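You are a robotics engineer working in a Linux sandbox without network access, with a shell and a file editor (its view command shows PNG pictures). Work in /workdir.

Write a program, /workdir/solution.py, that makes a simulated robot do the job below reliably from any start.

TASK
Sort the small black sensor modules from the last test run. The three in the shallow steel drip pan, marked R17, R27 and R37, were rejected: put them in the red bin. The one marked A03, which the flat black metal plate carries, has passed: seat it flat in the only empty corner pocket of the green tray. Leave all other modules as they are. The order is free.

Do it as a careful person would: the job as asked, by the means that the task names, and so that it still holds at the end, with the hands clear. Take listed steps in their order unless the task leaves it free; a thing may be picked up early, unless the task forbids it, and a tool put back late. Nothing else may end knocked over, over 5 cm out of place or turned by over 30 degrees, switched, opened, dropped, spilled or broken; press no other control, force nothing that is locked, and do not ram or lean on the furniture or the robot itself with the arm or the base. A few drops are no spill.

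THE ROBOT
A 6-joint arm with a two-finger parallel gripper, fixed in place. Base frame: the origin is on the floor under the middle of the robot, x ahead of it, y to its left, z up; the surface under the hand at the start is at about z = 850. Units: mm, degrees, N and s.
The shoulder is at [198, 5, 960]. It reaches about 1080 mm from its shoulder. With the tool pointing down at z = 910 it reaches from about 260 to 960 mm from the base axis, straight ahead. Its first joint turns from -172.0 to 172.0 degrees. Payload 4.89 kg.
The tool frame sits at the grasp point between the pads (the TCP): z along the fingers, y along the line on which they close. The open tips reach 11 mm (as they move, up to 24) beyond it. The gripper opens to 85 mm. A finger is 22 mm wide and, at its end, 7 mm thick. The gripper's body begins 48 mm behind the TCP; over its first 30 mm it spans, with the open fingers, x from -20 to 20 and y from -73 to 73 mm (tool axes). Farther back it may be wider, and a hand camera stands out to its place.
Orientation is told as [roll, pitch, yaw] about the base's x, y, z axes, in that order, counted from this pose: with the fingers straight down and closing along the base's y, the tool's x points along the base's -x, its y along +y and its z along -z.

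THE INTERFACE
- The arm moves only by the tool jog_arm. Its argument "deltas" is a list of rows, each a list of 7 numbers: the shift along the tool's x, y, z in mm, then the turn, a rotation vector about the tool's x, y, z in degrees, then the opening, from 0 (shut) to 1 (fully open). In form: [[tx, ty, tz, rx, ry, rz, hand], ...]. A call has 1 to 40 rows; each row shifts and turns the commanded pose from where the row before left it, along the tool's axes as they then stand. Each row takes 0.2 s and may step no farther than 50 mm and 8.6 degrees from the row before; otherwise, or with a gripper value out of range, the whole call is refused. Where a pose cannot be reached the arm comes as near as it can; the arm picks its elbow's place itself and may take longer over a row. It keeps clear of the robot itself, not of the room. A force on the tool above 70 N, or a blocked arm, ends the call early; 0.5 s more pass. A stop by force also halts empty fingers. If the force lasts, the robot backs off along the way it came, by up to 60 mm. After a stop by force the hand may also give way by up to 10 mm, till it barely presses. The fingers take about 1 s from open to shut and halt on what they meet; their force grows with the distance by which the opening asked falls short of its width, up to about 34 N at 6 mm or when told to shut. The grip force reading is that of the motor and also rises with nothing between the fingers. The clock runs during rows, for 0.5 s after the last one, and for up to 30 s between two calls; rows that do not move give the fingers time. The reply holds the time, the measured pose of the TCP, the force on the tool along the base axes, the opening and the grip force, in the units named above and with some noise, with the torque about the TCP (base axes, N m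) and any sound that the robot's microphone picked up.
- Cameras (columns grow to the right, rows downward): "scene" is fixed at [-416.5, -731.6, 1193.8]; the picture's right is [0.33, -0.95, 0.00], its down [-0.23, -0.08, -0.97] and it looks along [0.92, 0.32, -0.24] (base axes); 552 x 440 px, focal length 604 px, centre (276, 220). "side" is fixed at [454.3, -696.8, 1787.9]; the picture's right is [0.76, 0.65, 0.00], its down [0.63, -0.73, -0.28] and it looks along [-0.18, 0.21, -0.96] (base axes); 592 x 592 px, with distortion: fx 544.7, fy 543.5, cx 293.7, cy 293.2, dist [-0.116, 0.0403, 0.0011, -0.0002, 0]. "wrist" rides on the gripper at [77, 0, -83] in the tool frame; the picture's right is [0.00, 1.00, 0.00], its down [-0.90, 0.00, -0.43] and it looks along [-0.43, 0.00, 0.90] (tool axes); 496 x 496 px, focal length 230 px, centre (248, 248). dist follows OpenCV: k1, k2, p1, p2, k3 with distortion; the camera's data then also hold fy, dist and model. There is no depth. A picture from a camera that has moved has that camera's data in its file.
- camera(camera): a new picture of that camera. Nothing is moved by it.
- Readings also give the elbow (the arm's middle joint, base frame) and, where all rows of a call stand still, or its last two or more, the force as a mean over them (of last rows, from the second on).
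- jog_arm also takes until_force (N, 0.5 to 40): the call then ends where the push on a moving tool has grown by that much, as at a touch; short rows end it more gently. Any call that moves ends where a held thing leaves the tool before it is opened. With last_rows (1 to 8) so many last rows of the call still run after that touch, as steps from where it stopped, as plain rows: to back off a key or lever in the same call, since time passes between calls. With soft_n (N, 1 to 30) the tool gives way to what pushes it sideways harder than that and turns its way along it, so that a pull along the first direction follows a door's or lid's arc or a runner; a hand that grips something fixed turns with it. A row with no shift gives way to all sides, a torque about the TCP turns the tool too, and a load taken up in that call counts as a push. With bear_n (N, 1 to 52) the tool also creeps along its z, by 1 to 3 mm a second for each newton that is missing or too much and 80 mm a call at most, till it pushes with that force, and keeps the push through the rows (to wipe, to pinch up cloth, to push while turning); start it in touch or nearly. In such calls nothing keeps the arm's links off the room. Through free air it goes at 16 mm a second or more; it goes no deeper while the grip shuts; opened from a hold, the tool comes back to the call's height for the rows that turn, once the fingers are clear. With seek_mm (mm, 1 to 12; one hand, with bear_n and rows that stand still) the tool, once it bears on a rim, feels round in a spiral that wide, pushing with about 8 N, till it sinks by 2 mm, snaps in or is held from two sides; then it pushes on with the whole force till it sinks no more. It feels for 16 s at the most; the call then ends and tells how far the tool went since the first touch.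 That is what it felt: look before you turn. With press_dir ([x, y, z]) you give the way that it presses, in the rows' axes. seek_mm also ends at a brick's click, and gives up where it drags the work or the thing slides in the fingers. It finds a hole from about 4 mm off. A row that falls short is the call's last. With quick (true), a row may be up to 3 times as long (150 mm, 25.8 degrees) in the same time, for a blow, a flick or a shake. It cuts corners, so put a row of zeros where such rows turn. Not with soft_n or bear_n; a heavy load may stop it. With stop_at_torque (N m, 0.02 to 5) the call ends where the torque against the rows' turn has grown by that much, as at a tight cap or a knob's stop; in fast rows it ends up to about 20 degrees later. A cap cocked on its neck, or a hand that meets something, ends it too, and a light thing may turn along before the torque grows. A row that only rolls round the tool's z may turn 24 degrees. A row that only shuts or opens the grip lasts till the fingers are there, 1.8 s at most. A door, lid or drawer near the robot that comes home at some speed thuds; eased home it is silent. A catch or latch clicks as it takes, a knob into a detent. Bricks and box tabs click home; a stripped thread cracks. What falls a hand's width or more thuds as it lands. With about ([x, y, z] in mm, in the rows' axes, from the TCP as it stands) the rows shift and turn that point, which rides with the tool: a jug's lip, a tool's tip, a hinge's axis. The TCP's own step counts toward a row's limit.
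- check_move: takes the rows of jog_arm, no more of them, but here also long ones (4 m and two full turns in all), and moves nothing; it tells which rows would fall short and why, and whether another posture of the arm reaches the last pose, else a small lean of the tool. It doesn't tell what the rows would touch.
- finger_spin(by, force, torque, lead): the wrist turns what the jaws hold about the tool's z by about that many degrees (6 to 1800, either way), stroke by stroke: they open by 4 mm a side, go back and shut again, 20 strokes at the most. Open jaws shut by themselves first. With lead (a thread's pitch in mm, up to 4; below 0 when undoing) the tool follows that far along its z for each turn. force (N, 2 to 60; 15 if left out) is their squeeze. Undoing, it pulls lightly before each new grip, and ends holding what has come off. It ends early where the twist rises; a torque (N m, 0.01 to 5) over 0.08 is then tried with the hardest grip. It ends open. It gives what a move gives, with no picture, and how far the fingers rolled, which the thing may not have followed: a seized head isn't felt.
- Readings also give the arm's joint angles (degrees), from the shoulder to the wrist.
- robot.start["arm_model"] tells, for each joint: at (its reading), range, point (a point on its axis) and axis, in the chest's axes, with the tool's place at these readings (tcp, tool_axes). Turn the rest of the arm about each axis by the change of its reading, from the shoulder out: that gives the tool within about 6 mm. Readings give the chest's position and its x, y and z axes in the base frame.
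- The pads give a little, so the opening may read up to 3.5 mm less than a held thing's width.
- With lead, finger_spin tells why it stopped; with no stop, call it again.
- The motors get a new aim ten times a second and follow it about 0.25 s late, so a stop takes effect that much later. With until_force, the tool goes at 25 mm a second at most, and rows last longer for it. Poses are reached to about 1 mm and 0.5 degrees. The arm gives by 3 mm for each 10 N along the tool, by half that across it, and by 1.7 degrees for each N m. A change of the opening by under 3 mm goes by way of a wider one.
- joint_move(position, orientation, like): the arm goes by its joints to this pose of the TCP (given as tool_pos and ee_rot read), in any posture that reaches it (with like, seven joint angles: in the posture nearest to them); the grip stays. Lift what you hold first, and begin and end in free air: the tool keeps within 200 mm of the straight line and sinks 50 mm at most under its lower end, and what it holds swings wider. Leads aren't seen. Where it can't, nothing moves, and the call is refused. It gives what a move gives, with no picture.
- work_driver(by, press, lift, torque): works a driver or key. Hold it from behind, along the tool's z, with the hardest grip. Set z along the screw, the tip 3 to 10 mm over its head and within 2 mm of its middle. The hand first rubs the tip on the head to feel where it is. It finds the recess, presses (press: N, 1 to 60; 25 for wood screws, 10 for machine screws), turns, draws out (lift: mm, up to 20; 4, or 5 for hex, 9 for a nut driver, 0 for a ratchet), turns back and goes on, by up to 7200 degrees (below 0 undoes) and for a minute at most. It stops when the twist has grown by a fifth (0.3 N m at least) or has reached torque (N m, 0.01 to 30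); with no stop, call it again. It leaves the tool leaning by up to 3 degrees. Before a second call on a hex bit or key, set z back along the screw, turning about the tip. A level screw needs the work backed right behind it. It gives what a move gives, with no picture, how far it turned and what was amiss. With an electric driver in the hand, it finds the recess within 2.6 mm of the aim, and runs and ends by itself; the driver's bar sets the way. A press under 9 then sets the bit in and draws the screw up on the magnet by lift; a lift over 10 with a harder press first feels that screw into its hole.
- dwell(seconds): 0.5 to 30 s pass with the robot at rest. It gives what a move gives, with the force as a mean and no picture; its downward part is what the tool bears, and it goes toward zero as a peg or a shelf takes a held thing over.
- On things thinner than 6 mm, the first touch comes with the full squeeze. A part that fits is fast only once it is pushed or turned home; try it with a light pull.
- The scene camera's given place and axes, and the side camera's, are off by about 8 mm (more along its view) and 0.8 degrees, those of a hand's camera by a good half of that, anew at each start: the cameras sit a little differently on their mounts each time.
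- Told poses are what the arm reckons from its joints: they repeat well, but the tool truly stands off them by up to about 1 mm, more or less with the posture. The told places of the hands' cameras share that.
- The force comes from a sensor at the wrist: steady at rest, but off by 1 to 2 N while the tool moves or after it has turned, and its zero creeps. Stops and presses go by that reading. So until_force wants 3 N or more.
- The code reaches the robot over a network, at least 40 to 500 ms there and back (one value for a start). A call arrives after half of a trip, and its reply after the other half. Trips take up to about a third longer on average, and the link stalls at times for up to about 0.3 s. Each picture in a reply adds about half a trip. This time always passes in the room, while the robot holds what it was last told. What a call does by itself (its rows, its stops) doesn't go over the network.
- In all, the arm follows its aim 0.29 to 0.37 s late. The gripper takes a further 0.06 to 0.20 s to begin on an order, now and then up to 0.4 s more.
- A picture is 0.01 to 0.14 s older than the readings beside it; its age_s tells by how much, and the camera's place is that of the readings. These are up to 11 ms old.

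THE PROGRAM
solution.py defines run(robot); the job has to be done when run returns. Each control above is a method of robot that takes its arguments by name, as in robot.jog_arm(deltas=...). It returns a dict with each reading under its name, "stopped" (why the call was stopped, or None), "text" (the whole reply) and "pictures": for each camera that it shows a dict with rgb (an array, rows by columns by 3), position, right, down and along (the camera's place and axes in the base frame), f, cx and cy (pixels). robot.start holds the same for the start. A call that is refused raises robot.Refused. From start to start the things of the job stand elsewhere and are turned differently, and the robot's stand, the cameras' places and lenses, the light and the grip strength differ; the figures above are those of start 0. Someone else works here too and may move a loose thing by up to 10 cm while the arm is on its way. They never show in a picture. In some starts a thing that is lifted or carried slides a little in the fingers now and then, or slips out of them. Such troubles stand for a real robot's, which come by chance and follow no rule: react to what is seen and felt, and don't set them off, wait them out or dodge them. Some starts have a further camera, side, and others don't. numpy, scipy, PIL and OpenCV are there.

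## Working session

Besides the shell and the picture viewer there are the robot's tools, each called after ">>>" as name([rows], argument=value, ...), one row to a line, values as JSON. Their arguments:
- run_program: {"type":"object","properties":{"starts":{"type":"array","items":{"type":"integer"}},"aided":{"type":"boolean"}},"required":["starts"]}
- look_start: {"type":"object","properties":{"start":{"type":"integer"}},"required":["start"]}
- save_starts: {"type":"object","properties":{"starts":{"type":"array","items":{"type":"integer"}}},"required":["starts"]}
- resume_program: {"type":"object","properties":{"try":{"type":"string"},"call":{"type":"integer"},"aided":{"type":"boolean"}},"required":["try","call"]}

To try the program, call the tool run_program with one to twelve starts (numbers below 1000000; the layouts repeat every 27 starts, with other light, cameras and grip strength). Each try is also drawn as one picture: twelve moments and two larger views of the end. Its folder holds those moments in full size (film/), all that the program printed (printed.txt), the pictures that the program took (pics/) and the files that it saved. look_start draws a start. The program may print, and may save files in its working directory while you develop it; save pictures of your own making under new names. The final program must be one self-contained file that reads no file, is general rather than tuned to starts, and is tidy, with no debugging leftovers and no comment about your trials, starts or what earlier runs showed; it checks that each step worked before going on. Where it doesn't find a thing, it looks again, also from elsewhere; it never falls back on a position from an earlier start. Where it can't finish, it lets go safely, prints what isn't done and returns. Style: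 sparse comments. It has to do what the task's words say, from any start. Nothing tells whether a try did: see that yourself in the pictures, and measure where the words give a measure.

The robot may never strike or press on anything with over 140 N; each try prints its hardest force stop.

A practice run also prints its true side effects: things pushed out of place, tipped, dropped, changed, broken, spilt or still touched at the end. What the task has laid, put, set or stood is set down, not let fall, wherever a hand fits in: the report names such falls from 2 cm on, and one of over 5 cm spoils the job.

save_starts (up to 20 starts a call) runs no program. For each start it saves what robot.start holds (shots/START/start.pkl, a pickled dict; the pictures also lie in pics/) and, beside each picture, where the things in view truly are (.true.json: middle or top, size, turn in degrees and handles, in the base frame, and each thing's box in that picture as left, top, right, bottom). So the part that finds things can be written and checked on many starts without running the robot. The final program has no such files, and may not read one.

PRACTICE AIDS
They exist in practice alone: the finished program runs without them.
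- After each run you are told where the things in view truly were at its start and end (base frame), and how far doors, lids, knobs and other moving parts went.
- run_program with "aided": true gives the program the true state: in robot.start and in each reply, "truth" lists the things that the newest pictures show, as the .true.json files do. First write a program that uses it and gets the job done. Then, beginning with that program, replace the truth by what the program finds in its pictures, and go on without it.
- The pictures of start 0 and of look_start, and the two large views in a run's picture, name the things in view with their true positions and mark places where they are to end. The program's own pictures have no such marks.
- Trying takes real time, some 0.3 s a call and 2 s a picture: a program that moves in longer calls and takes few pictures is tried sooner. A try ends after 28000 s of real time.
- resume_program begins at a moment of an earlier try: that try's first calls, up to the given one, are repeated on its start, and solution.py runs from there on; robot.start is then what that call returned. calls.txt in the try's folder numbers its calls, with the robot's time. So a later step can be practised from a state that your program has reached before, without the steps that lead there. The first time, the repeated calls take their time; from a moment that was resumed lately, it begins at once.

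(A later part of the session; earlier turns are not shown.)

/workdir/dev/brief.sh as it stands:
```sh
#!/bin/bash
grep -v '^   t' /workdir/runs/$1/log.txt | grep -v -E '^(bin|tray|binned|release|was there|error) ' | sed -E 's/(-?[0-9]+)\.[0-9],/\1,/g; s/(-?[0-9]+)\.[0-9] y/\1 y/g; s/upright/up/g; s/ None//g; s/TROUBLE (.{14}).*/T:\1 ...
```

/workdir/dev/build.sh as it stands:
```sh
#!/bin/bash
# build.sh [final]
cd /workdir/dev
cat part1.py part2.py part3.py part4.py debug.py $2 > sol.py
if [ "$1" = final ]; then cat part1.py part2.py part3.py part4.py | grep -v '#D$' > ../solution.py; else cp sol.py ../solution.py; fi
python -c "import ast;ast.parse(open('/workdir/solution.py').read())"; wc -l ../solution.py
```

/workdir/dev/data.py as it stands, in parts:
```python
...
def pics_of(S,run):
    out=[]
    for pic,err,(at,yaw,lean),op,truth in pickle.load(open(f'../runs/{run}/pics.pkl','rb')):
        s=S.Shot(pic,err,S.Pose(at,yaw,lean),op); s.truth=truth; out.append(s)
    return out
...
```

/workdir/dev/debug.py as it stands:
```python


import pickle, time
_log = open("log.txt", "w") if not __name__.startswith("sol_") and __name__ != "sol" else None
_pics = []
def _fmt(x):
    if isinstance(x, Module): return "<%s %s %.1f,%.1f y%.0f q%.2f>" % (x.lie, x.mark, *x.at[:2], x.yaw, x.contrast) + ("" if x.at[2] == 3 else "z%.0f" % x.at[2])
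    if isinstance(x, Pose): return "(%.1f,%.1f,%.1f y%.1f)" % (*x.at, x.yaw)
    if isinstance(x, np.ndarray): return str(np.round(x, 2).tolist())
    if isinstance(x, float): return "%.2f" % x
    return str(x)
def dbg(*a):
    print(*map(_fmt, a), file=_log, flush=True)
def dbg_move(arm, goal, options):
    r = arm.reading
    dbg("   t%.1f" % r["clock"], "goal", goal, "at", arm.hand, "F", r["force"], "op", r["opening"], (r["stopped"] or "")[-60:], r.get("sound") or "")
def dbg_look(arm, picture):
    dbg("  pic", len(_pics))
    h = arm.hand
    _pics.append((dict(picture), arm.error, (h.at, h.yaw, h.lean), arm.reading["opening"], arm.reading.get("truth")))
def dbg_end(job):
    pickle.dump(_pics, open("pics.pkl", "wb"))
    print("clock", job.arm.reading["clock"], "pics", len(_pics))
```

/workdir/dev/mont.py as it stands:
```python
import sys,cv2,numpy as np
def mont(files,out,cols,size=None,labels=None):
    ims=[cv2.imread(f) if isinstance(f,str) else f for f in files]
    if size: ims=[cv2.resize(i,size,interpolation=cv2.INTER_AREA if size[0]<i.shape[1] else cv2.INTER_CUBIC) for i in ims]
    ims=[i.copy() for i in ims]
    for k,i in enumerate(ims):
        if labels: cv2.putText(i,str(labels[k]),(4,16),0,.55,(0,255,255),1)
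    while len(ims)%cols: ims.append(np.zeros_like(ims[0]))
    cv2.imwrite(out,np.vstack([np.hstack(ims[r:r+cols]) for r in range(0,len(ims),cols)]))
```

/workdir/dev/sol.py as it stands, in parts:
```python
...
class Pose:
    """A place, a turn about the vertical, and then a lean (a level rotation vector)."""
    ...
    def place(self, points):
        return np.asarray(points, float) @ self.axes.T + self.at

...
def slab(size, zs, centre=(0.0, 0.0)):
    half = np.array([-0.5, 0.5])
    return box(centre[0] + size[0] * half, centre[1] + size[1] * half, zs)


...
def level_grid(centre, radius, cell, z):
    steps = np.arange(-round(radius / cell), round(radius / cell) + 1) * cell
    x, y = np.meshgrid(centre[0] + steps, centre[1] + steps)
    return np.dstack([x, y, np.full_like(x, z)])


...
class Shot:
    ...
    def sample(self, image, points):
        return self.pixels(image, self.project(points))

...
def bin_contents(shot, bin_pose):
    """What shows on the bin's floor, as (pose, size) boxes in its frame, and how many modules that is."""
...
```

>>> run_program(starts=[5,15,16], aided=true)

```text
start 5: the program ran to its end; ended at 396 s after 176 calls; force stops 0; side effects: none; picture: runs/017_start5/film.png
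truly, at the start (base frame, mm): rejected sensor module middle [438.0, -410.0, 858.0], turned -135.0 degrees; red reject bin middle [947.0, -443.0, 875.0], turned 118.0 degrees; rejected sensor module middle [417.0, -445.0, 858.0], turned -135.0 degrees; rejected sensor module middle [375.0, -460.0, 858.0], turned -135.0 degrees; sensor module middle [255.0, -566.0, 857.0], turned -135.0 degrees; green tray front left pocket top [341.0, -703.0, 853.0], turned -135.0 degrees; steel drip pan middle [410.0, -438.0, 854.0], turned -135.0 degrees; black shim plate middle [255.0, -566.0, 851.0], turned -135.0 degrees
truly, at the end (base frame, mm): rejected sensor module middle [980.0, -485.0, 857.0], turned -78.0 degrees; red reject bin middle [948.0, -442.0, 875.0], turned 118.0 degrees; rejected sensor module middle [960.0, -456.0, 857.0], turned 164.0 degrees; rejected sensor module middle [950.0, -433.0, 861.0], turned -100.0 degrees; sensor module middle [342.0, -704.0, 857.0], turned -135.0 degrees; green tray front left pocket top [341.0, -703.0, 853.0], turned -135.0 degrees; sensor module middle [372.0, -785.0, 857.0], turned -135.0 degrees; sensor module middle [397.0, -759.0, 857.0], turned -135.0 degrees; sensor module middle [346.0, -810.0, 857.0], turned -135.0 degrees; green module tray middle [331.0, -769.0, 854.0], turned -135.0 degrees; sensor module middle [321.0, -836.0, 857.0], turned -135.0 degrees; sensor module middle [265.0, -779.0, 857.0], turned -135.0 degrees; antistatic dust brush middle [382.0, -856.0, 854.0], turned -123.0 degrees; hex key middle [417.0, -643.0, 852.0], turned -115.0 degrees; sensor module middle [274.0, -883.0, 857.0], turned -135.0 degrees; foam swab middle [488.0, -662.0, 854.0], turned -120.0 degrees
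truly, parts that move: left station flow knob turns from 0 (shut) to 270 (open) degrees: 0 at the start, 0 to 0 on the way, 0 at the end; left station pusher slides from 0 (shut) to 24 (open) mm: 0 at the start, 0 to 0 on the way, 0 at the end; top drawer slides from 0 (shut) to 380 (open) mm: 0 at the start, 0 to 0 on the way, 0 at the end; middle drawer slides from 0 (shut) to 380 (open) mm: 0 at the start, 0 to 0 on the way, 0 at the end; left station micrometer knob turns from 0 (shut) to 4320 (open) degrees: 0 at the start, 0 to 0 on the way, 0 at the end
Done: the rejected modules are in the red bin and A03 is seated in the green tray.
clock 395.9 pics 53

start 15: the program ran to its end; ended at 513 s after 221 calls; force stops 0; side effects: none; picture: runs/017_start15/film.png
truly, at the start (base frame, mm): rejected sensor module middle [297.0, -410.0, 858.0], turned -135.0 degrees; red reject bin middle [702.0, -450.0, 875.0], turned -93.0 degrees; rejected sensor module middle [276.0, -445.0, 858.0], turned -135.0 degrees; rejected sensor module middle [233.0, -460.0, 858.0], turned -135.0 degrees; sensor module middle [113.0, -566.0, 857.0], turned -135.0 degrees; green tray front left pocket top [200.0, -703.0, 853.0], turned -135.0 degrees; black shim plate middle [113.0, -566.0, 851.0], turned -135.0 degrees; steel drip pan middle [269.0, -438.0, 854.0], turned -135.0 degrees; hex key middle [276.0, -643.0, 852.0], turned -115.0 degrees; sensor module middle [123.0, -779.0, 857.0], turned -135.0 degrees; green module tray middle [190.0, -769.0, 854.0], turned -135.0 degrees; sensor module middle [256.0, -759.0, 857.0], turned -135.0 degrees; foam swab middle [347.0, -662.0, 854.0], turned -120.0 degrees; sensor module middle [231.0, -785.0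, 857.0], turned -135.0 degrees
truly, at the end (base frame, mm): rejected sensor module middle [701.0, -460.0, 857.0], turned -91.0 degrees; red reject bin middle [702.0, -450.0, 875.0], turned -93.0 degrees; rejected sensor module middle [692.0, -497.0, 857.0], turned -90.0 degrees; rejected sensor module middle [702.0, -428.0, 857.0], turned -91.0 degrees; sensor module middle [200.0, -704.0, 857.0], turned -135.0 degrees; green tray front left pocket top [200.0, -703.0, 853.0], turned -135.0 degrees; sensor module middle [230.0, -785.0, 857.0], turned -135.0 degrees; sensor module middle [205.0, -810.0, 857.0], turned -135.0 degrees; sensor module middle [256.0, -759.0, 857.0], turned -135.0 degrees; green module tray middle [190.0, -769.0, 854.0], turned -135.0 degrees; sensor module middle [180.0, -836.0, 857.0], turned -135.0 degrees; sensor module middle [123.0, -779.0, 857.0], turned -135.0 degrees; antistatic dust brush middle [241.0, -856.0, 854.0], turned -123.0 degrees; sensor module middle [104.0, -855.0, 857.0], turned -135.0 degrees; sensor module middle [132.0, -883.0, 857.0], turned -135.0 degrees; hex key middle [276.0, -643.0, 852.0], turned -115.0 degrees
truly, parts that move: left station flow knob turns from 0 (shut) to 270 (open) degrees: 0 at the start, 0 to 0 on the way, 0 at the end; left station pusher slides from 0 (shut) to 24 (open) mm: 0 at the start, 0 to 0 on the way, 0 at the end; left station micrometer knob turns from 0 (shut) to 4320 (open) degrees: 0 at the start, 0 to 0 on the way, 0 at the end
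Done: the rejected modules are in the red bin and A03 is seated in the green tray.
clock 512.4 pics 61

start 16: the program ran to its end; ended at 427 s after 203 calls; force stops 0; side effects: none; picture: runs/017_start16/film.png
truly, at the start (base frame, mm): rejected sensor module middle [332.0, -375.0, 858.0], turned -135.0 degrees; red reject bin middle [541.0, -542.0, 875.0], turned 18.0 degrees; rejected sensor module middle [311.0, -410.0, 858.0], turned -135.0 degrees; rejected sensor module middle [269.0, -424.0, 858.0], turned -135.0 degrees; sensor module middle [149.0, -530.0, 857.0], turned -135.0 degrees; green tray front left pocket top [235.0, -668.0, 853.0], turned -135.0 degrees; red main switch middle [3.0, -939.0, 905.0], turned to 90.0 degrees (shut 0.0, open 90.0); blue air valve middle [-41.0, -983.0, 905.0], turned to 90.0 degrees (shut 0.0, open 90.0); sensor module middle [35.0, -868.0, 857.0], turned -135.0 degrees; black reservoir valve middle [-85.0, -1027.0, 905.0], turned to 0.0 degrees (shut 0.0, open 90.0); sensor module middle [60.0, -842.0, 857.0], turned -135.0 degrees; sensor module middle [86.0, -817.0, 857.0], turned -135.0 degrees; red emergency stop middle [-138.0, -1075.0, 925.0], slid to 0.0 (shut 0.0, open 8.0); sensor module middle [63.0, -896.0, 857.0], turned -135.0 degrees; sensor module middle [89.0, -870.0, 857.0], turned -135.0 degrees; sensor module middle [111.0, -791.0, 857.0], turned -135.0 degrees
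truly, at the end (base frame, mm): rejected sensor module middle [510.0, -547.0, 857.0], turned -150.0 degrees; red reject bin middle [541.0, -542.0, 875.0], turned 18.0 degrees; rejected sensor module middle [570.0, -545.0, 857.0], turned 15.0 degrees; rejected sensor module middle [538.0, -523.0, 857.0], turned 29.0 degrees; sensor module middle [236.0, -668.0, 857.0], turned -134.0 degrees; green tray front left pocket top [235.0, -668.0, 853.0], turned -135.0 degrees; sensor module middle [266.0, -749.0, 857.0], turned -135.0 degrees; sensor module middle [291.0, -724.0, 857.0], turned -135.0 degrees; sensor module middle [240.0, -775.0, 857.0], turned -135.0 degrees; green module tray middle [225.0, -734.0, 854.0], turned -135.0 degrees; sensor module middle [215.0, -800.0, 857.0], turned -135.0 degrees; sensor module middle [159.0, -744.0, 857.0], turned -135.0 degrees; antistatic dust brush middle [276.0, -820.0, 854.0], turned -123.0 degrees; hex key middle [311.0, -608.0, 852.0], turned -115.0 degrees; sensor module middle [168.0, -848.0, 857.0], turned -135.0 degrees; sensor module middle [139.0, -820.0, 857.0], turned -135.0 degrees
truly, parts that move: red main switch turns from 0 (shut) to 90 (open) degrees: 90 at the start, 90 to 90 on the way, 90 at the end; blue air valve turns from 0 (shut) to 90 (open) degrees: 90 at the start, 90 to 90 on the way, 90 at the end; black reservoir valve turns from 0 (shut) to 90 (open) degrees: 0 at the start, 0 to 0 on the way, 0 at the end; red emergency stop slides from 0 (shut) to 8 (open) mm: 0 at the start, 0 to 0 on the way, 0 at the end; left station flow knob turns from 0 (shut) to 270 (open) degrees: 0 at the start, 0 to 0 on the way, 0 at the end; right station flow knob turns from 0 (shut) to 270 (open) degrees: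 0 at the start, 0 to 0 on the way, 0 at the end; left station pusher slides from 0 (shut) to 24 (open) mm: 0 at the start, 0 to 0 on the way, 0 at the end
Done: the rejected modules are in the red bin and A03 is seated in the green tray.
clock 427.3 pics 57
```

```bash
cd /workdir/dev; ./build.sh
```

```text
1325 ../solution.py
```

>>> run_program(starts=[52,53,54,55,56,57,58,59,60,61,62,63])

```text
start 52: the program ran to its end; ended at 173 s after 92 calls; force stops 0; side effects: none; picture: runs/018_start52/film.png
truly, at the start (base frame, mm): rejected sensor module middle [332.0, -375.0, 858.0], turned -135.0 degrees; red reject bin middle [552.0, -657.0, 875.0], turned -128.0 degrees; rejected sensor module middle [311.0, -410.0, 858.0], turned -135.0 degrees; rejected sensor module middle [269.0, -424.0, 858.0], turned -135.0 degrees; sensor module middle [149.0, -530.0, 857.0], turned -135.0 degrees; green tray front left pocket top [235.0, -668.0, 853.0], turned -135.0 degrees; steel drip pan middle [304.0, -403.0, 854.0], turned -135.0 degrees; black shim plate middle [149.0, -530.0, 851.0], turned -135.0 degrees; hex key middle [311.0, -608.0, 852.0], turned -115.0 degrees; top drawer middle [453.0, -316.0, 706.0], slid to 0.0 (shut 0.0, open 380.0); foam swab middle [382.0, -627.0, 854.0], turned -120.0 degrees
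truly, at the end (base frame, mm): rejected sensor module middle [570.0, -630.0, 857.0], turned -135.0 degrees; red reject bin middle [552.0, -657.0, 875.0], turned -128.0 degrees; rejected sensor module middle [548.0, -658.0, 857.0], turned -135.0 degrees; rejected sensor module middle [524.0, -684.0, 857.0], turned -136.0 degrees; sensor module middle [235.0, -668.0, 857.0], turned -135.0 degrees; green tray front left pocket top [235.0, -668.0, 853.0], turned -135.0 degrees; sensor module middle [266.0, -749.0, 857.0], turned -135.0 degrees; sensor module middle [291.0, -724.0, 857.0], turned -135.0 degrees; sensor module middle [240.0, -775.0, 857.0], turned -135.0 degrees; green module tray middle [225.0, -734.0, 854.0], turned -135.0 degrees; sensor module middle [215.0, -800.0, 857.0], turned -135.0 degrees; sensor module middle [159.0, -744.0, 857.0], turned -135.0 degrees; antistatic dust brush middle [276.0, -820.0, 854.0], turned -123.0 degrees; hex key middle [311.0, -608.0, 852.0], turned -115.0 degrees; sensor module middle [168.0, -848.0, 857.0], turned -135.0 degrees; sensor module middle [139.0, -820.0, 857.0], turned -135.0 degrees
truly, parts that move: top drawer slides from 0 (shut) to 380 (open) mm: 0 at the start, 0 to 0 on the way, 0 at the end; left station flow knob turns from 0 (shut) to 270 (open) degrees: 0 at the start, 0 to 0 on the way, 0 at the end; right station flow knob turns from 0 (shut) to 270 (open) degrees: 0 at the start, 0 to 0 on the way, 0 at the end; middle drawer slides from 0 (shut) to 380 (open) mm: 0 at the start, 0 to 0 on the way, 0 at the end; left station pusher slides from 0 (shut) to 24 (open) mm: 0 at the start, 0 to 0 on the way, 0 at the end
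Done: the rejected modules are in the red bin and A03 is seated in the green tray.
clock 172.9 pics 24

start 53: the program ran to its end; ended at 215 s after 97 calls; force stops 0; side effects: none; picture: runs/018_start53/film.png
truly, at the start (base frame, mm): rejected sensor module middle [438.0, -410.0, 858.0], turned -135.0 degrees; red reject bin middle [673.0, -590.0, 875.0], turned 6.0 degrees; rejected sensor module middle [417.0, -445.0, 858.0], turned -135.0 degrees; rejected sensor module middle [375.0, -460.0, 858.0], turned -135.0 degrees; sensor module middle [255.0, -566.0, 857.0], turned -135.0 degrees; green tray front left pocket top [341.0, -703.0, 853.0], turned -135.0 degrees; black shim plate middle [255.0, -566.0, 851.0], turned -135.0 degrees
truly, at the end (base frame, mm): rejected sensor module middle [641.0, -585.0, 857.0], turned -165.0 degrees; red reject bin middle [673.0, -590.0, 875.0], turned 6.0 degrees; rejected sensor module middle [718.0, -588.0, 857.0], turned 179.0 degrees; rejected sensor module middle [678.0, -582.0, 857.0], turned -166.0 degrees; sensor module middle [342.0, -704.0, 857.0], turned -134.0 degrees; green tray front left pocket top [341.0, -703.0, 853.0], turned -135.0 degrees; sensor module middle [372.0, -785.0, 857.0], turned -135.0 degrees; sensor module middle [397.0, -759.0, 857.0], turned -135.0 degrees; sensor module middle [347.0, -810.0, 857.0], turned -135.0 degrees; green module tray middle [331.0, -769.0, 854.0], turned -135.0 degrees; sensor module middle [321.0, -836.0, 857.0], turned -135.0 degrees; sensor module middle [265.0, -779.0, 857.0], turned -135.0 degrees; antistatic dust brush middle [382.0, -856.0, 854.0], turned -123.0 degrees; hex key middle [417.0, -643.0, 852.0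], turned -115.0 degrees; sensor module middle [274.0, -883.0, 857.0], turned -135.0 degrees; sensor module middle [246.0, -855.0, 857.0], turned -135.0 degrees
truly, parts that move: top drawer slides from 0 (shut) to 380 (open) mm: 0 at the start, 0 to 0 on the way, 0 at the end; left station flow knob turns from 0 (shut) to 270 (open) degrees: 0 at the start, 0 to 0 on the way, 0 at the end; left station micrometer knob turns from 0 (shut) to 4320 (open) degrees: 0 at the start, 0 to 0 on the way, 0 at the end; right station flow knob turns from 0 (shut) to 270 (open) degrees: 0 at the start, 0 to 0 on the way, 0 at the end; left station pusher slides from 0 (shut) to 24 (open) mm: 0 at the start, 0 to 0 on the way, 0 at the end
Done: the rejected modules are in the red bin and A03 is seated in the green tray.
clock 214.4 pics 26

start 54: the program ran to its end; ended at 197 s after 93 calls; force stops 0; side effects: none; picture: runs/018_start54/film.png
truly, at the start (base frame, mm): rejected sensor module middle [332.0, -445.0, 858.0], turned -135.0 degrees; red reject bin middle [584.0, -619.0, 875.0], turned 47.0 degrees; rejected sensor module middle [311.0, -481.0, 858.0], turned -135.0 degrees; rejected sensor module middle [269.0, -495.0, 858.0], turned -135.0 degrees; sensor module middle [149.0, -601.0, 857.0], turned -135.0 degrees; green tray front left pocket top [235.0, -738.0, 853.0], turned -135.0 degrees; steel drip pan middle [304.0, -474.0, 854.0], turned -135.0 degrees; black shim plate middle [149.0, -601.0, 851.0], turned -135.0 degrees; hex key middle [311.0, -679.0, 852.0], turned -115.0 degrees
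truly, at the end (base frame, mm): rejected sensor module middle [559.0, -641.0, 857.0], turned -118.0 degrees; red reject bin middle [584.0, -619.0, 875.0], turned 47.0 degrees; rejected sensor module middle [585.0, -615.0, 857.0], turned -117.0 degrees; rejected sensor module middle [550.0, -676.0, 857.0], turned -133.0 degrees; sensor module middle [236.0, -738.0, 857.0], turned -135.0 degrees; green tray front left pocket top [235.0, -738.0, 853.0], turned -135.0 degrees; sensor module middle [266.0, -820.0, 857.0], turned -135.0 degrees; sensor module middle [240.0, -846.0, 857.0], turned -135.0 degrees; sensor module middle [291.0, -795.0, 857.0], turned -135.0 degrees; green module tray middle [225.0, -805.0, 854.0], turned -135.0 degrees; sensor module middle [215.0, -871.0, 857.0], turned -135.0 degrees; sensor module middle [159.0, -815.0, 857.0], turned -135.0 degrees; antistatic dust brush middle [276.0, -891.0, 854.0], turned -123.0 degrees; hex key middle [311.0, -679.0, 852.0], turned -115.0 degrees; sensor module middle [168.0, -918.0, 857.0], turned -135.0 degrees; sensor module middle [139.0, -890.0, 857.0], turned -135.0 degrees
truly, parts that move: left station flow knob turns from 0 (shut) to 270 (open) degrees: 0 at the start, 0 to 0 on the way, 0 at the end; left station micrometer knob turns from 0 (shut) to 4320 (open) degrees: 0 at the start, 0 to 0 on the way, 0 at the end; right station flow knob turns from 0 (shut) to 270 (open) degrees: 0 at the start, 0 to 0 on the way, 0 at the end
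Done: the rejected modules are in the red bin and A03 is seated in the green tray.
clock 196.3 pics 24

start 55: the program ran to its end; ended at 187 s after 92 calls; force stops 0; side effects: none; picture: runs/018_start55/film.png
truly, at the start (base frame, mm): rejected sensor module middle [403.0, -375.0, 858.0], turned -135.0 degrees; red reject bin middle [625.0, -642.0, 875.0], turned 81.0 degrees; rejected sensor module middle [382.0, -410.0, 858.0], turned -135.0 degrees; rejected sensor module middle [339.0, -424.0, 858.0], turned -135.0 degrees; sensor module middle [219.0, -530.0, 857.0], turned -135.0 degrees; green tray front left pocket top [306.0, -668.0, 853.0], turned -135.0 degrees; steel drip pan middle [375.0, -403.0, 854.0], turned -135.0 degrees; top drawer middle [523.0, -316.0, 706.0], slid to 0.0 (shut 0.0, open 380.0)
truly, at the end (base frame, mm): rejected sensor module middle [621.0, -659.0, 857.0], turned -118.0 degrees; red reject bin middle [626.0, -641.0, 875.0], turned 81.0 degrees; rejected sensor module middle [627.0, -622.0, 857.0], turned -118.0 degrees; rejected sensor module middle [614.0, -697.0, 857.0], turned -119.0 degrees; sensor module middle [305.0, -669.0, 857.0], turned -135.0 degrees; green tray front left pocket top [306.0, -668.0, 853.0], turned -135.0 degrees; sensor module middle [336.0, -749.0, 857.0], turned -135.0 degrees; sensor module middle [362.0, -724.0, 857.0], turned -135.0 degrees; sensor module middle [311.0, -775.0, 857.0], turned -135.0 degrees; green module tray middle [296.0, -734.0, 854.0], turned -135.0 degrees; sensor module middle [286.0, -800.0, 857.0], turned -135.0 degrees; sensor module middle [229.0, -744.0, 857.0], turned -135.0 degrees; antistatic dust brush middle [347.0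, -820.0, 854.0], turned -123.0 degrees; hex key middle [382.0, -608.0, 852.0], turned -115.0 degrees; sensor module middle [238.0, -848.0, 857.0], turned -135.0 degrees; sensor module middle [210.0, -819.0, 857.0], turned -135.0 degrees
truly, parts that move: top drawer slides from 0 (shut) to 380 (open) mm: 0 at the start, 0 to 0 on the way, 0 at the end; left station flow knob turns from 0 (shut) to 270 (open) degrees: 0 at the start, 0 to 0 on the way, 0 at the end; right station flow knob turns from 0 (shut) to 270 (open) degrees: 0 at the start, 0 to 0 on the way, 0 at the end; left station micrometer knob turns from 0 (shut) to 4320 (open) degrees: 0 at the start, 0 to 0 on the way, 0 at the end; left station pusher slides from 0 (shut) to 24 (open) mm: 0 at the start, 0 to 0 on the way, 0 at the end; middle drawer slides from 0 (shut) to 380 (open) mm: 0 at the start, 0 to 0 on the way, 0 at the end
Done: the rejected modules are in the red bin and A03 is seated in the green tray.
clock 186.5 pics 24

start 56: the program ran to its end; ended at 169 s after 94 calls; force stops 0; side effects: none; picture: runs/018_start56/film.png
truly, at the start (base frame, mm): rejected sensor module middle [368.0, -410.0, 858.0], turned -135.0 degrees; red reject bin middle [526.0, -600.0, 875.0], turned 128.0 degrees; rejected sensor module middle [347.0, -445.0, 858.0], turned -135.0 degrees; rejected sensor module middle [304.0, -460.0, 858.0], turned -135.0 degrees; sensor module middle [184.0, -566.0, 857.0], turned -135.0 degrees; green tray front left pocket top [270.0, -703.0, 853.0], turned -135.0 degrees; black shim plate middle [184.0, -566.0, 851.0], turned -135.0 degrees
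truly, at the end (base frame, mm): rejected sensor module middle [512.0, -587.0, 857.0], turned -71.0 degrees; red reject bin middle [526.0, -600.0, 875.0], turned 128.0 degrees; rejected sensor module middle [536.0, -613.0, 857.0], turned -70.0 degrees; rejected sensor module middle [556.0, -643.0, 857.0], turned -72.0 degrees; sensor module middle [270.0, -704.0, 857.0], turned -135.0 degrees; green tray front left pocket top [270.0, -703.0, 853.0], turned -135.0 degrees; sensor module middle [301.0, -785.0, 857.0], turned -135.0 degrees; sensor module middle [327.0, -759.0, 857.0], turned -135.0 degrees; sensor module middle [276.0, -810.0, 857.0], turned -135.0 degrees; green module tray middle [260.0, -770.0, 854.0], turned -135.0 degrees; sensor module middle [250.0, -836.0, 857.0], turned -135.0 degrees; sensor module middle [194.0, -780.0, 857.0], turned -135.0 degrees; antistatic dust brush middle [311.0, -856.0, 854.0], turned -123.0 degrees; hex key middle [347.0, -643.0, 852.0], turned -115.0 degrees; sensor module middle [203.0, -883.0, 857.0], turned -135.0 degrees; sensor module middle [175.0, -855.0, 857.0], turned -135.0 degrees
truly, parts that move: left station flow knob turns from 0 (shut) to 270 (open) degrees: 0 at the start, 0 to 0 on the way, 0 at the end; left station micrometer knob turns from 0 (shut) to 4320 (open) degrees: 0 at the start, 0 to 0 on the way, 0 at the end
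Done: the rejected modules are in the red bin and A03 is seated in the green tray.
clock 168.6 pics 25

start 57: the program ran to its end; ended at 262 s after 120 calls; force stops 0; side effects: none; picture: runs/018_start57/film.png
truly, at the start (base frame, mm): rejected sensor module middle [438.0, -410.0, 858.0], turned -135.0 degrees; red reject bin middle [912.0, -476.0, 875.0], turned 164.0 degrees; rejected sensor module middle [417.0, -445.0, 858.0], turned -135.0 degrees; rejected sensor module middle [375.0, -460.0, 858.0], turned -135.0 degrees; sensor module middle [255.0, -566.0, 857.0], turned -135.0 degrees; green tray front left pocket top [341.0, -703.0, 853.0], turned -135.0 degrees; steel drip pan middle [410.0, -438.0, 854.0], turned -135.0 degrees
truly, at the end (base frame, mm): rejected sensor module middle [901.0, -478.0, 857.0], turned -41.0 degrees; red reject bin middle [912.0, -476.0, 875.0], turned 164.0 degrees; rejected sensor module middle [955.0, -503.0, 857.0], turned -32.0 degrees; rejected sensor module middle [917.0, -485.0, 857.0], turned -33.0 degrees; sensor module middle [341.0, -704.0, 857.0], turned -136.0 degrees; green tray front left pocket top [341.0, -703.0, 853.0], turned -135.0 degrees; sensor module middle [372.0, -785.0, 857.0], turned -135.0 degrees; sensor module middle [397.0, -759.0, 857.0], turned -135.0 degrees; sensor module middle [346.0, -810.0, 857.0], turned -135.0 degrees; green module tray middle [331.0, -769.0, 854.0], turned -135.0 degrees; sensor module middle [321.0, -836.0, 857.0], turned -135.0 degrees; sensor module middle [265.0, -779.0, 857.0], turned -135.0 degrees; antistatic dust brush middle [382.0, -856.0, 854.0], turned -123.0 degrees; hex key middle [417.0, -643.0, 852.0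], turned -115.0 degrees; sensor module middle [274.0, -883.0, 857.0], turned -135.0 degrees; sensor module middle [246.0, -855.0, 857.0], turned -135.0 degrees
truly, parts that move: left station flow knob turns from 0 (shut) to 270 (open) degrees: 0 at the start, 0 to 0 on the way, 0 at the end; left station pusher slides from 0 (shut) to 24 (open) mm: 0 at the start, 0 to 0 on the way, 0 at the end; top drawer slides from 0 (shut) to 380 (open) mm: 0 at the start, 0 to 0 on the way, 0 at the end; middle drawer slides from 0 (shut) to 380 (open) mm: 0 at the start, 0 to 0 on the way, 0 at the end
Trying again: the module slipped out of the fingers.
Done: the rejected modules are in the red bin and A03 is seated in the green tray.
clock 262.2 pics 33

start 58: the program ran to its end; ended at 166 s after 92 calls; force stops 0; side effects: none; picture: runs/018_start58/film.png
truly, at the start (base frame, mm): rejected sensor module middle [297.0, -410.0, 858.0], turned -135.0 degrees; red reject bin middle [525.0, -625.0, 875.0], turned -122.0 degrees; rejected sensor module middle [276.0, -445.0, 858.0], turned -135.0 degrees; rejected sensor module middle [233.0, -460.0, 858.0], turned -135.0 degrees; sensor module middle [113.0, -566.0, 857.0], turned -135.0 degrees; green tray front left pocket top [200.0, -703.0, 853.0], turned -135.0 degrees; steel drip pan middle [269.0, -438.0, 854.0], turned -135.0 degrees
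truly, at the end (base frame, mm): rejected sensor module middle [532.0, -600.0, 857.0], turned -126.0 degrees; red reject bin middle [525.0, -625.0, 875.0], turned -122.0 degrees; rejected sensor module middle [493.0, -664.0, 857.0], turned -128.0 degrees; rejected sensor module middle [514.0, -632.0, 857.0], turned -126.0 degrees; sensor module middle [199.0, -704.0, 857.0], turned -135.0 degrees; green tray front left pocket top [200.0, -703.0, 853.0], turned -135.0 degrees; sensor module middle [231.0, -785.0, 857.0], turned -135.0 degrees; sensor module middle [205.0, -810.0, 857.0], turned -135.0 degrees; sensor module middle [256.0, -759.0, 857.0], turned -135.0 degrees; green module tray middle [190.0, -769.0, 854.0], turned -135.0 degrees; sensor module middle [180.0, -836.0, 857.0], turned -135.0 degrees; sensor module middle [123.0, -779.0, 857.0], turned -135.0 degrees; antistatic dust brush middle [241.0, -856.0, 854.0], turned -123.0 degrees; sensor module middle [104.0, -855.0, 857.0], turned -135.0 degrees; sensor module middle [132.0, -883.0, 857.0], turned -135.0 degrees; hex key middle [276.0, -643.0, 852.0], turned -115.0 degrees
truly, parts that move: left station flow knob turns from 0 (shut) to 270 (open) degrees: 0 at the start, 0 to 0 on the way, 0 at the end; top drawer slides from 0 (shut) to 380 (open) mm: 0 at the start, 0 to 0 on the way, 0 at the end; middle drawer slides from 0 (shut) to 380 (open) mm: 0 at the start, 0 to 0 on the way, 0 at the end; left station pusher slides from 0 (shut) to 24 (open) mm: 0 at the start, 0 to 0 on the way, 0 at the end; left station micrometer knob turns from 0 (shut) to 4320 (open) degrees: 0 at the start, 0 to 0 on the way, 0 at the end; right station flow knob turns from 0 (shut) to 270 (open) degrees: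 0 at the start, 0 to 0 on the way, 0 at the end
Done: the rejected modules are in the red bin and A03 is seated in the green tray.
clock 166.0 pics 24

start 59: the program ran to its end; ended at 188 s after 95 calls; force stops 0; side effects: none; picture: runs/018_start59/film.png
truly, at the start (base frame, mm): rejected sensor module middle [438.0, -410.0, 858.0], turned -135.0 degrees; red reject bin middle [947.0, -443.0, 875.0], turned 118.0 degrees; rejected sensor module middle [417.0, -445.0, 858.0], turned -135.0 degrees; rejected sensor module middle [375.0, -460.0, 858.0], turned -135.0 degrees; sensor module middle [255.0, -566.0, 857.0], turned -135.0 degrees; green tray front left pocket top [341.0, -703.0, 853.0], turned -135.0 degrees; black shim plate middle [255.0, -566.0, 851.0], turned -135.0 degrees; steel drip pan middle [410.0, -438.0, 854.0], turned -135.0 degrees; hex key middle [417.0, -643.0, 852.0], turned -115.0 degrees; sensor module middle [265.0, -779.0, 857.0], turned -135.0 degrees; green module tray middle [331.0, -769.0, 854.0], turned -135.0 degrees; sensor module middle [217.0, -827.0, 857.0], turned -135.0 degrees; sensor module middle [397.0, -759.0, 857.0], turned -135.0 degrees; sensor module middle [372.0, -785.0, 857.0], turned -135.0 degrees; foam swab middle [488.0, -662.0, 854.0], turned -120.0 degrees; sensor module middle [346.0, -810.0, 857.0], turned -135.0 degrees
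truly, at the end (base frame, mm): rejected sensor module middle [951.0, -443.0, 857.0], turned -78.0 degrees; red reject bin middle [947.0, -443.0, 875.0], turned 118.0 degrees; rejected sensor module middle [975.0, -472.0, 857.0], turned -66.0 degrees; rejected sensor module middle [944.0, -407.0, 857.0], turned -118.0 degrees; sensor module middle [343.0, -704.0, 857.0], turned -135.0 degrees; green tray front left pocket top [341.0, -703.0, 853.0], turned -135.0 degrees; sensor module middle [372.0, -785.0, 857.0], turned -135.0 degrees; sensor module middle [397.0, -759.0, 857.0], turned -135.0 degrees; sensor module middle [346.0, -810.0, 857.0], turned -135.0 degrees; green module tray middle [331.0, -769.0, 854.0], turned -135.0 degrees; sensor module middle [321.0, -836.0, 857.0], turned -135.0 degrees; sensor module middle [265.0, -779.0, 857.0], turned -135.0 degrees; antistatic dust brush middle [382.0, -856.0, 854.0], turned -123.0 degrees; hex key middle [417.0, -643.0, 852.0], turned -115.0 degrees; sensor module middle [274.0, -883.0, 857.0], turned -135.0 degrees; foam swab middle [488.0, -662.0, 854.0], turned -120.0 degrees
truly, parts that move: left station flow knob turns from 0 (shut) to 270 (open) degrees: 0 at the start, 0 to 0 on the way, 0 at the end; left station pusher slides from 0 (shut) to 24 (open) mm: 0 at the start, 0 to 0 on the way, 0 at the end
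Done: the rejected modules are in the red bin and A03 is seated in the green tray.
clock 188.0 pics 24

start 60: the program ran to its end; ended at 179 s after 95 calls; force stops 0; side effects: none; picture: runs/018_start60/film.png
truly, at the start (base frame, mm): rejected sensor module middle [332.0, -445.0, 858.0], turned -135.0 degrees; red reject bin middle [709.0, -479.0, 875.0], turned 7.0 degrees; rejected sensor module middle [311.0, -481.0, 858.0], turned -135.0 degrees; rejected sensor module middle [269.0, -495.0, 858.0], turned -135.0 degrees; sensor module middle [148.0, -601.0, 857.0], turned -135.0 degrees; green tray front left pocket top [235.0, -738.0, 853.0], turned -135.0 degrees; steel drip pan middle [304.0, -474.0, 854.0], turned -135.0 degrees; black shim plate middle [148.0, -601.0, 851.0], turned -135.0 degrees; hex key middle [311.0, -679.0, 852.0], turned -115.0 degrees
truly, at the end (base frame, mm): rejected sensor module middle [678.0, -485.0, 857.0], turned -151.0 degrees; red reject bin middle [709.0, -479.0, 875.0], turned 7.0 degrees; rejected sensor module middle [710.0, -480.0, 857.0], turned -152.0 degrees; rejected sensor module middle [748.0, -476.0, 857.0], turned -150.0 degrees; sensor module middle [235.0, -740.0, 857.0], turned -135.0 degrees; green tray front left pocket top [235.0, -738.0, 853.0], turned -135.0 degrees; sensor module middle [266.0, -820.0, 857.0], turned -135.0 degrees; sensor module middle [240.0, -846.0, 857.0], turned -135.0 degrees; sensor module middle [291.0, -795.0, 857.0], turned -135.0 degrees; green module tray middle [225.0, -805.0, 854.0], turned -135.0 degrees; sensor module middle [215.0, -871.0, 857.0], turned -135.0 degrees; sensor module middle [159.0, -815.0, 857.0], turned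 -135.0 degrees; antistatic dust brush middle [276.0, -891.0, 854.0], turned -123.0 degrees; sensor module middle [167.0, -918.0, 857.0], turned -135.0 degrees; sensor module middle [139.0, -890.0, 857.0], turned -135.0 degrees; hex key middle [311.0, -679.0, 852.0], turned -115.0 degrees
truly, parts that move: left station flow knob turns from 0 (shut) to 270 (open) degrees: 0 at the start, 0 to 0 on the way, 0 at the end; top drawer slides from 0 (shut) to 380 (open) mm: 0 at the start, 0 to 0 on the way, 0 at the end; middle drawer slides from 0 (shut) to 380 (open) mm: 0 at the start, 0 to 0 on the way, 0 at the end; left station pusher slides from 0 (shut) to 24 (open) mm: 0 at the start, 0 to 0 on the way, 0 at the end
Done: the rejected modules are in the red bin and A03 is seated in the green tray.
clock 179.1 pics 24

start 61: the program ran to its end; ended at 243 s after 126 calls; force stops 0; side effects: none; picture: runs/018_start61/film.png
truly, at the start (base frame, mm): rejected sensor module middle [368.0, -339.0, 858.0], turned -135.0 degrees; red reject bin middle [856.0, -348.0, 875.0], turned 168.0 degrees; rejected sensor module middle [347.0, -375.0, 858.0], turned -135.0 degrees; rejected sensor module middle [304.0, -389.0, 858.0], turned -135.0 degrees; sensor module middle [184.0, -495.0, 857.0], turned -135.0 degrees; green tray front left pocket top [270.0, -632.0, 853.0], turned -135.0 degrees
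truly, at the end (base frame, mm): rejected sensor module middle [864.0, -351.0, 857.0], turned -26.0 degrees; red reject bin middle [856.0, -348.0, 875.0], turned 168.0 degrees; rejected sensor module middle [833.0, -344.0, 857.0], turned -27.0 degrees; rejected sensor module middle [901.0, -357.0, 857.0], turned -27.0 degrees; sensor module middle [271.0, -632.0, 857.0], turned -134.0 degrees; green tray front left pocket top [270.0, -632.0, 853.0], turned -135.0 degrees; sensor module middle [301.0, -714.0, 857.0], turned -135.0 degrees; sensor module middle [327.0, -689.0, 857.0], turned -135.0 degrees; sensor module middle [276.0, -739.0, 857.0], turned -135.0 degrees; green module tray middle [260.0, -699.0, 854.0], turned -135.0 degrees; sensor module middle [250.0, -765.0, 857.0], turned -135.0 degrees; sensor module middle [194.0, -709.0, 857.0], turned -135.0 degrees; antistatic dust brush middle [311.0, -785.0, 854.0], turned -123.0 degrees; hex key middle [347.0, -573.0, 852.0], turned -115.0 degrees; sensor module middle [203.0, -812.0, 857.0], turned -135.0 degrees; sensor module middle [175.0, -784.0, 857.0], turned -135.0 degrees
truly, parts that move: left station flow knob turns from 0 (shut) to 270 (open) degrees: 0 at the start, 0 to 0 on the way, 0 at the end; left station pusher slides from 0 (shut) to 24 (open) mm: 0 at the start, 0 to 0 on the way, 0 at the end
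Trying again: a module is no longer where it was seen.
Trying again: the module slipped out of the fingers.
Done: the rejected modules are in the red bin and A03 is seated in the green tray.
clock 243.1 pics 35

start 62: the program ran to its end; ended at 249 s after 119 calls; force stops 0; side effects: none; picture: runs/018_start62/film.png
truly, at the start (base frame, mm): rejected sensor module middle [368.0, -481.0, 858.0], turned -135.0 degrees; red reject bin middle [718.0, -551.0, 875.0], turned -99.0 degrees; rejected sensor module middle [347.0, -516.0, 858.0], turned -135.0 degrees; rejected sensor module middle [304.0, -530.0, 858.0], turned -135.0 degrees; sensor module middle [184.0, -636.0, 857.0], turned -135.0 degrees; green tray front left pocket top [270.0, -774.0, 853.0], turned -135.0 degrees; black shim plate middle [184.0, -636.0, 851.0], turned -135.0 degrees; steel drip pan middle [340.0, -509.0, 854.0], turned -135.0 degrees
truly, at the end (base frame, mm): rejected sensor module middle [718.0, -507.0, 857.0], turned 82.0 degrees; red reject bin middle [718.0, -551.0, 875.0], turned -99.0 degrees; rejected sensor module middle [706.0, -573.0, 857.0], turned -96.0 degrees; rejected sensor module middle [713.0, -540.0, 857.0], turned -96.0 degrees; sensor module middle [271.0, -774.0, 857.0], turned -136.0 degrees; green tray front left pocket top [270.0, -774.0, 853.0], turned -135.0 degrees; sensor module middle [301.0, -855.0, 857.0], turned -135.0 degrees; sensor module middle [327.0, -830.0, 857.0], turned -135.0 degrees; sensor module middle [276.0, -881.0, 857.0], turned -135.0 degrees; green module tray middle [260.0, -840.0, 854.0], turned -135.0 degrees; sensor module middle [250.0, -906.0, 857.0], turned -135.0 degrees; sensor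 module middle [194.0, -850.0, 857.0], turned -135.0 degrees; antistatic dust brush middle [311.0, -926.0, 854.0], turned -123.0 degrees; hex key middle [347.0, -714.0, 852.0], turned -115.0 degrees; sensor module middle [203.0, -954.0, 857.0], turned -135.0 degrees; sensor module middle [175.0, -926.0, 857.0], turned -135.0 degrees
truly, parts that move: left station flow knob turns from 0 (shut) to 270 (open) degrees: 0 at the start, 0 to 0 on the way, 0 at the end; top drawer slides from 0 (shut) to 380 (open) mm: 0 at the start, 0 to 0 on the way, 0 at the end; left station pusher slides from 0 (shut) to 24 (open) mm: 0 at the start, 0 to 0 on the way, 0 at the end; left station micrometer knob turns from 0 (shut) to 4320 (open) degrees: 0 at the start, 0 to 0 on the way, 0 at the end
Trying again: the module slipped out of the fingers.
Done: the rejected modules are in the red bin and A03 is seated in the green tray.
clock 249.2 pics 32

start 63: the program ran to its end; ended at 287 s after 145 calls; force stops 0; side effects: none; picture: runs/018_start63/film.png
truly, at the start (base frame, mm): rejected sensor module middle [403.0, -445.0, 858.0], turned -135.0 degrees; red reject bin middle [849.0, -440.0, 875.0], turned 0.0 degrees; rejected sensor module middle [382.0, -481.0, 858.0], turned -135.0 degrees; rejected sensor module middle [340.0, -495.0, 858.0], turned -135.0 degrees; sensor module middle [219.0, -601.0, 857.0], turned -135.0 degrees; green tray front left pocket top [306.0, -738.0, 853.0], turned -135.0 degrees; steel drip pan middle [375.0, -474.0, 854.0], turned -135.0 degrees
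truly, at the end (base frame, mm): rejected sensor module middle [882.0, -446.0, 857.0], turned -8.0 degrees; red reject bin middle [849.0, -440.0, 875.0], turned 0.0 degrees; rejected sensor module middle [816.0, -443.0, 857.0], turned -11.0 degrees; rejected sensor module middle [851.0, -434.0, 857.0], turned -11.0 degrees; sensor module middle [306.0, -739.0, 857.0], turned -135.0 degrees; green tray front left pocket top [306.0, -738.0, 853.0], turned -135.0 degrees; sensor module middle [337.0, -820.0, 857.0], turned -135.0 degrees; sensor module middle [362.0, -794.0, 857.0], turned -135.0 degrees; sensor module middle [311.0, -845.0, 857.0], turned -135.0 degrees; green module tray middle [296.0, -805.0, 854.0], turned -135.0 degrees; sensor module middle [286.0, -871.0, 857.0], turned -135.0 degrees; sensor module middle [230.0, -815.0, 857.0], turned -135.0 degrees; antistatic dust brush middle [347.0, -891.0, 854.0], turned -123.0 degrees; hex key middle [382.0, -679.0, 852.0], turned -115.0 degrees; sensor module middle [238.0, -918.0, 857.0], turned -135.0 degrees; sensor module middle [210.0, -890.0, 857.0], turned -135.0 degrees
truly, parts that move: left station flow knob turns from 0 (shut) to 270 (open) degrees: 0 at the start, 0 to 0 on the way, 0 at the end; left station pusher slides from 0 (shut) to 24 (open) mm: 0 at the start, 0 to 0 on the way, 0 at the end
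Trying again: the module slipped out of the fingers.
Trying again: the fingers missed the module.
Trying again: the module slipped out of the fingers.
Done: the rejected modules are in the red bin and A03 is seated in the green tray.
clock 286.9 pics 37
```

```bash
cd /workdir/dev; for s in 52 53 54 55 56 57 58 59 60 61 62 63; do grep -h -E '^held|seat |seated' ../runs/018_start$s/log.txt | sed -E 's/<[^>]*>(z[0-9]+)?//; s/ -?[0-9]+\.[0-9]+ 3[56][0-9]\.[0-9]+$//; s/, -2[0-9]\.[0-9]+\]/]/g; s/, 0.0\]/]/' | tr '\n' ';'; echo; done;  ./brief.sh 018_start63 190 | tail -n +7; grep -h '^stock' ../runs/018*/log.txt | sed 's/stock//' | tr '\n' ';'
```

```text
held  True [-0.44, 0.44] [-0.39, -0.07];seat tips 7.04 4.65;seated?  [0.19, 0.24] -1.84;seated?  [-0.19, -0.01] -2.10;seat rise -0.41;
held  True [0.44, 0.46] [0.73, -0.44];seat tips 6.64 3.98;seated?  [-0.23, 0.18] -2.00;seated?  [-0.5, 0.41] -1.68;seat rise -0.63;
held  True [-0.52, -0.81] [-0.54, 0.52];seat tips 6.99 4.49;seated?  [0.76, -0.76] -1.50;seated?  [0.38, -0.82] -1.64;seat rise -0.53;
held  True [-0.63, 0.5] [-0.46, -0.6];seat tips 7.73 5.02;seated?  [0.32, 1.14] -1.10;seated?  [-0.44, 0.79] -1.59;seat rise -0.93;
held  True [0.86, 0.53] [0.02, -0.62];seat tips 7.17 4.77;seated?  [0.49, 0.55] -1.63;seated?  [0.19, 0.55] -1.83;seat rise -0.47;
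held  True [-0.15, 0.94] [-0.4, -0.92];seat tips 7.30 4.63;seated?  [0.22, 1.2] -0.91;seated?  [-0.42, 0.95] -1.29;seat rise -0.88;
held  True [-0.63, -0.59] [-0.62, -0.72];seat tips 6.98 4.49;seated?  [0.46, 0.76] -1.70;seated?  [0.02, 0.84] -1.62;seat rise -0.74;
held  True [0.44, -0.47] [0.21, 0.18];seat tips 7.04 4.44;seated?  [-0.93, -0.39] -1.33;seated?  [-1.59, -0.47] -0.70;seat rise -1.13;
held  True [0.09, 0.37] [0.11, -0.68];seat tips 7.24 4.63;seated?  [-0.13, 1.41] -0.87;seated?  [-0.54, 1.28] -1.14;seat rise -0.55;
held  True [-0.83, 0.18] [-1.06, 0.67];seat tips 7.10 4.68;seated?  [0.4, 0.41] -1.74;seated?  [-0.11, -0.09] -2.16;seat rise -0.41;
held  True [-0.37, -0.3] [-0.67, -0.53];seat tips 7.06 4.63;seated?  [0.3, 0.29] -1.62;seated?  [-0.03, -0.07] -2.17;seat rise -0.19;
held  True [1.03, -0.88] [1.16, 0.09];seat tips 7.11 4.47;seated?  [0.24, 0.73] -1.56;seated?  [0.05, 0.34] -2.05;seat rise 0.01;
 6;search <up R17 402,-444 y315 q0.84> <up R27 381,-480 y315 q0.80> <up R37 338,-494 y316 q0.80> +0
 7;close <up R17 403,-445 y315 q0.90>;grip (403,-445,27 y-45.1) ground 4.26 tips 4.40 op 14.80;T:the module sli
 8;search <up R27 381,-480 y315 q0.81> <up R37 338,-494 y316 q0.83> +0
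 9;close <up R27 382,-480 y315 q0.92>;grip (382,-480,27 y-44.8) ground 4.38 tips 4.69 op 15.10
 10
 11;stock 1 [215]
 12;search <up R37 338,-494 y316 q0.82> +0
 13;close <up R37 339,-494 y316 q0.91>;grip (339,-494,27 y-44.5) ground 4.14 tips 4.92 op 0.00;T:the fingers mi
 14;search <up R37 401,-445 y312 q0.83> +0
 15;close <up R37 401,-445 y312 q0.90>;grip (401,-445,27 y-47.8) ground 4.09 tips 4.67 op 14.80
 16
 17;stock 2 [177, 143]
 18;search +0
 19;search +0
 20;search <up R17 534,-534 y-6 q0.83> +2
 21;close <up R17 533,-535 y-7 q0.79>;grip (533,-535,27 y-7.0) ground 0.08 tips 0.86 op 14.80
 22
 23;stock 3 [113, 135, 198]
 24;search +0
 25;search +0
 26;search +2
 27;search +0
 28;search +0
 29;search <up A03 218,-600 y315 q-0.59> +0
 30;close <up A03 218,-600 y315 q-0.18>;grip (218,-600,27 y-45.4) ground 3.21 tips 5.47 op 15.10;T:the module sli
 31;search +0
 32;search <up A03 253,-656 y313 q0.72> +0
 33;close <up A03 252,-655 y314 q0.92>;grip (252,-655,27 y-46.3) ground 0.18 tips 2.83 op 14.80
 34;heldz18 True [1.03, -0.88, -27.23] [1.16, 0.09, -27.24] 360.41 359.86;seat tips 7.11 4.47
 35;seated? <up A03 305,-738 y314 q0.56> [0.24, 0.73, 0.0] -1.56
 36;seated? <up A03 305,-738 y315 q-0.23> [0.05, 0.34, 0.0] -2.05;seat rise 0.01;
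 1 [295]; 2 [258, 296]; 3 [276, 203, 316]; 1 [243]; 2 [235, 264]; 3 [237, 274, 206]; 1 [282]; 2 [232, 286]; 3 [297, 209, 188]; 1 [279]; 2 [202, 277]; 3 [199, 284, 283]; 1 [167]; 2 [118, 191]; 3 [122, 174, 177]; 1 [216]; 2 [211, 208]; 3 [185, 498]; 1 [327]; 2 [282, 189]; 3 [279, 186, 249]; 1 [200]; 2 [193, 195]; 3 [265, 120, 196]; 2 [46, 206]; 2 [190, 231]; 3 [260, 202, 262]; 1 [199]; 2 [203, 226]; 3 [198, 209, 201]; 1 [209]; 2 [222, 298]; 3 [304, 209, 212]; 1 [215]; 2 [177, 143]; 3 [113, 135, 198];
```

```bash
cd /workdir/dev; cat > t19.py <<'E'
from data import *
import sol as S,re
run='018_start60'; sh=pics_of(S,run); ims=[];lab=[]
for l in open(f'../runs/{run}/log.txt'):
    if l.startswith('  pic'): k=int(l.split()[1])
    if l.startswith('bin ('): b=[float(x) for x in re.findall(r'-?[\d.]+',l)]
    if l.startswith('stock'):
        B=S.Pose(b[:3],b[3]); s=sh[k]; g=B.place(S.level_grid((0,0),92,0.5,8))
        im=np.dstack([np.nan_to_num(s.sample(s.rgb[...,c],g)) for c in (2,1,0)]).astype(np.uint8)
        for p,size in S.bin_contents(s,B)[0]:
            cv2.polylines(im,[((p.place(S.slab(size,[0]))[[0,1,3,2],:2]+92)*2).astype(np.int32)],True,(0,255,255))
        ims.append(im[70:300].copy()); lab.append(str(k))
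mont(ims,'/tmp/m.png',3,None,lab)
E
python t19.py
```

```text
(no output)
```

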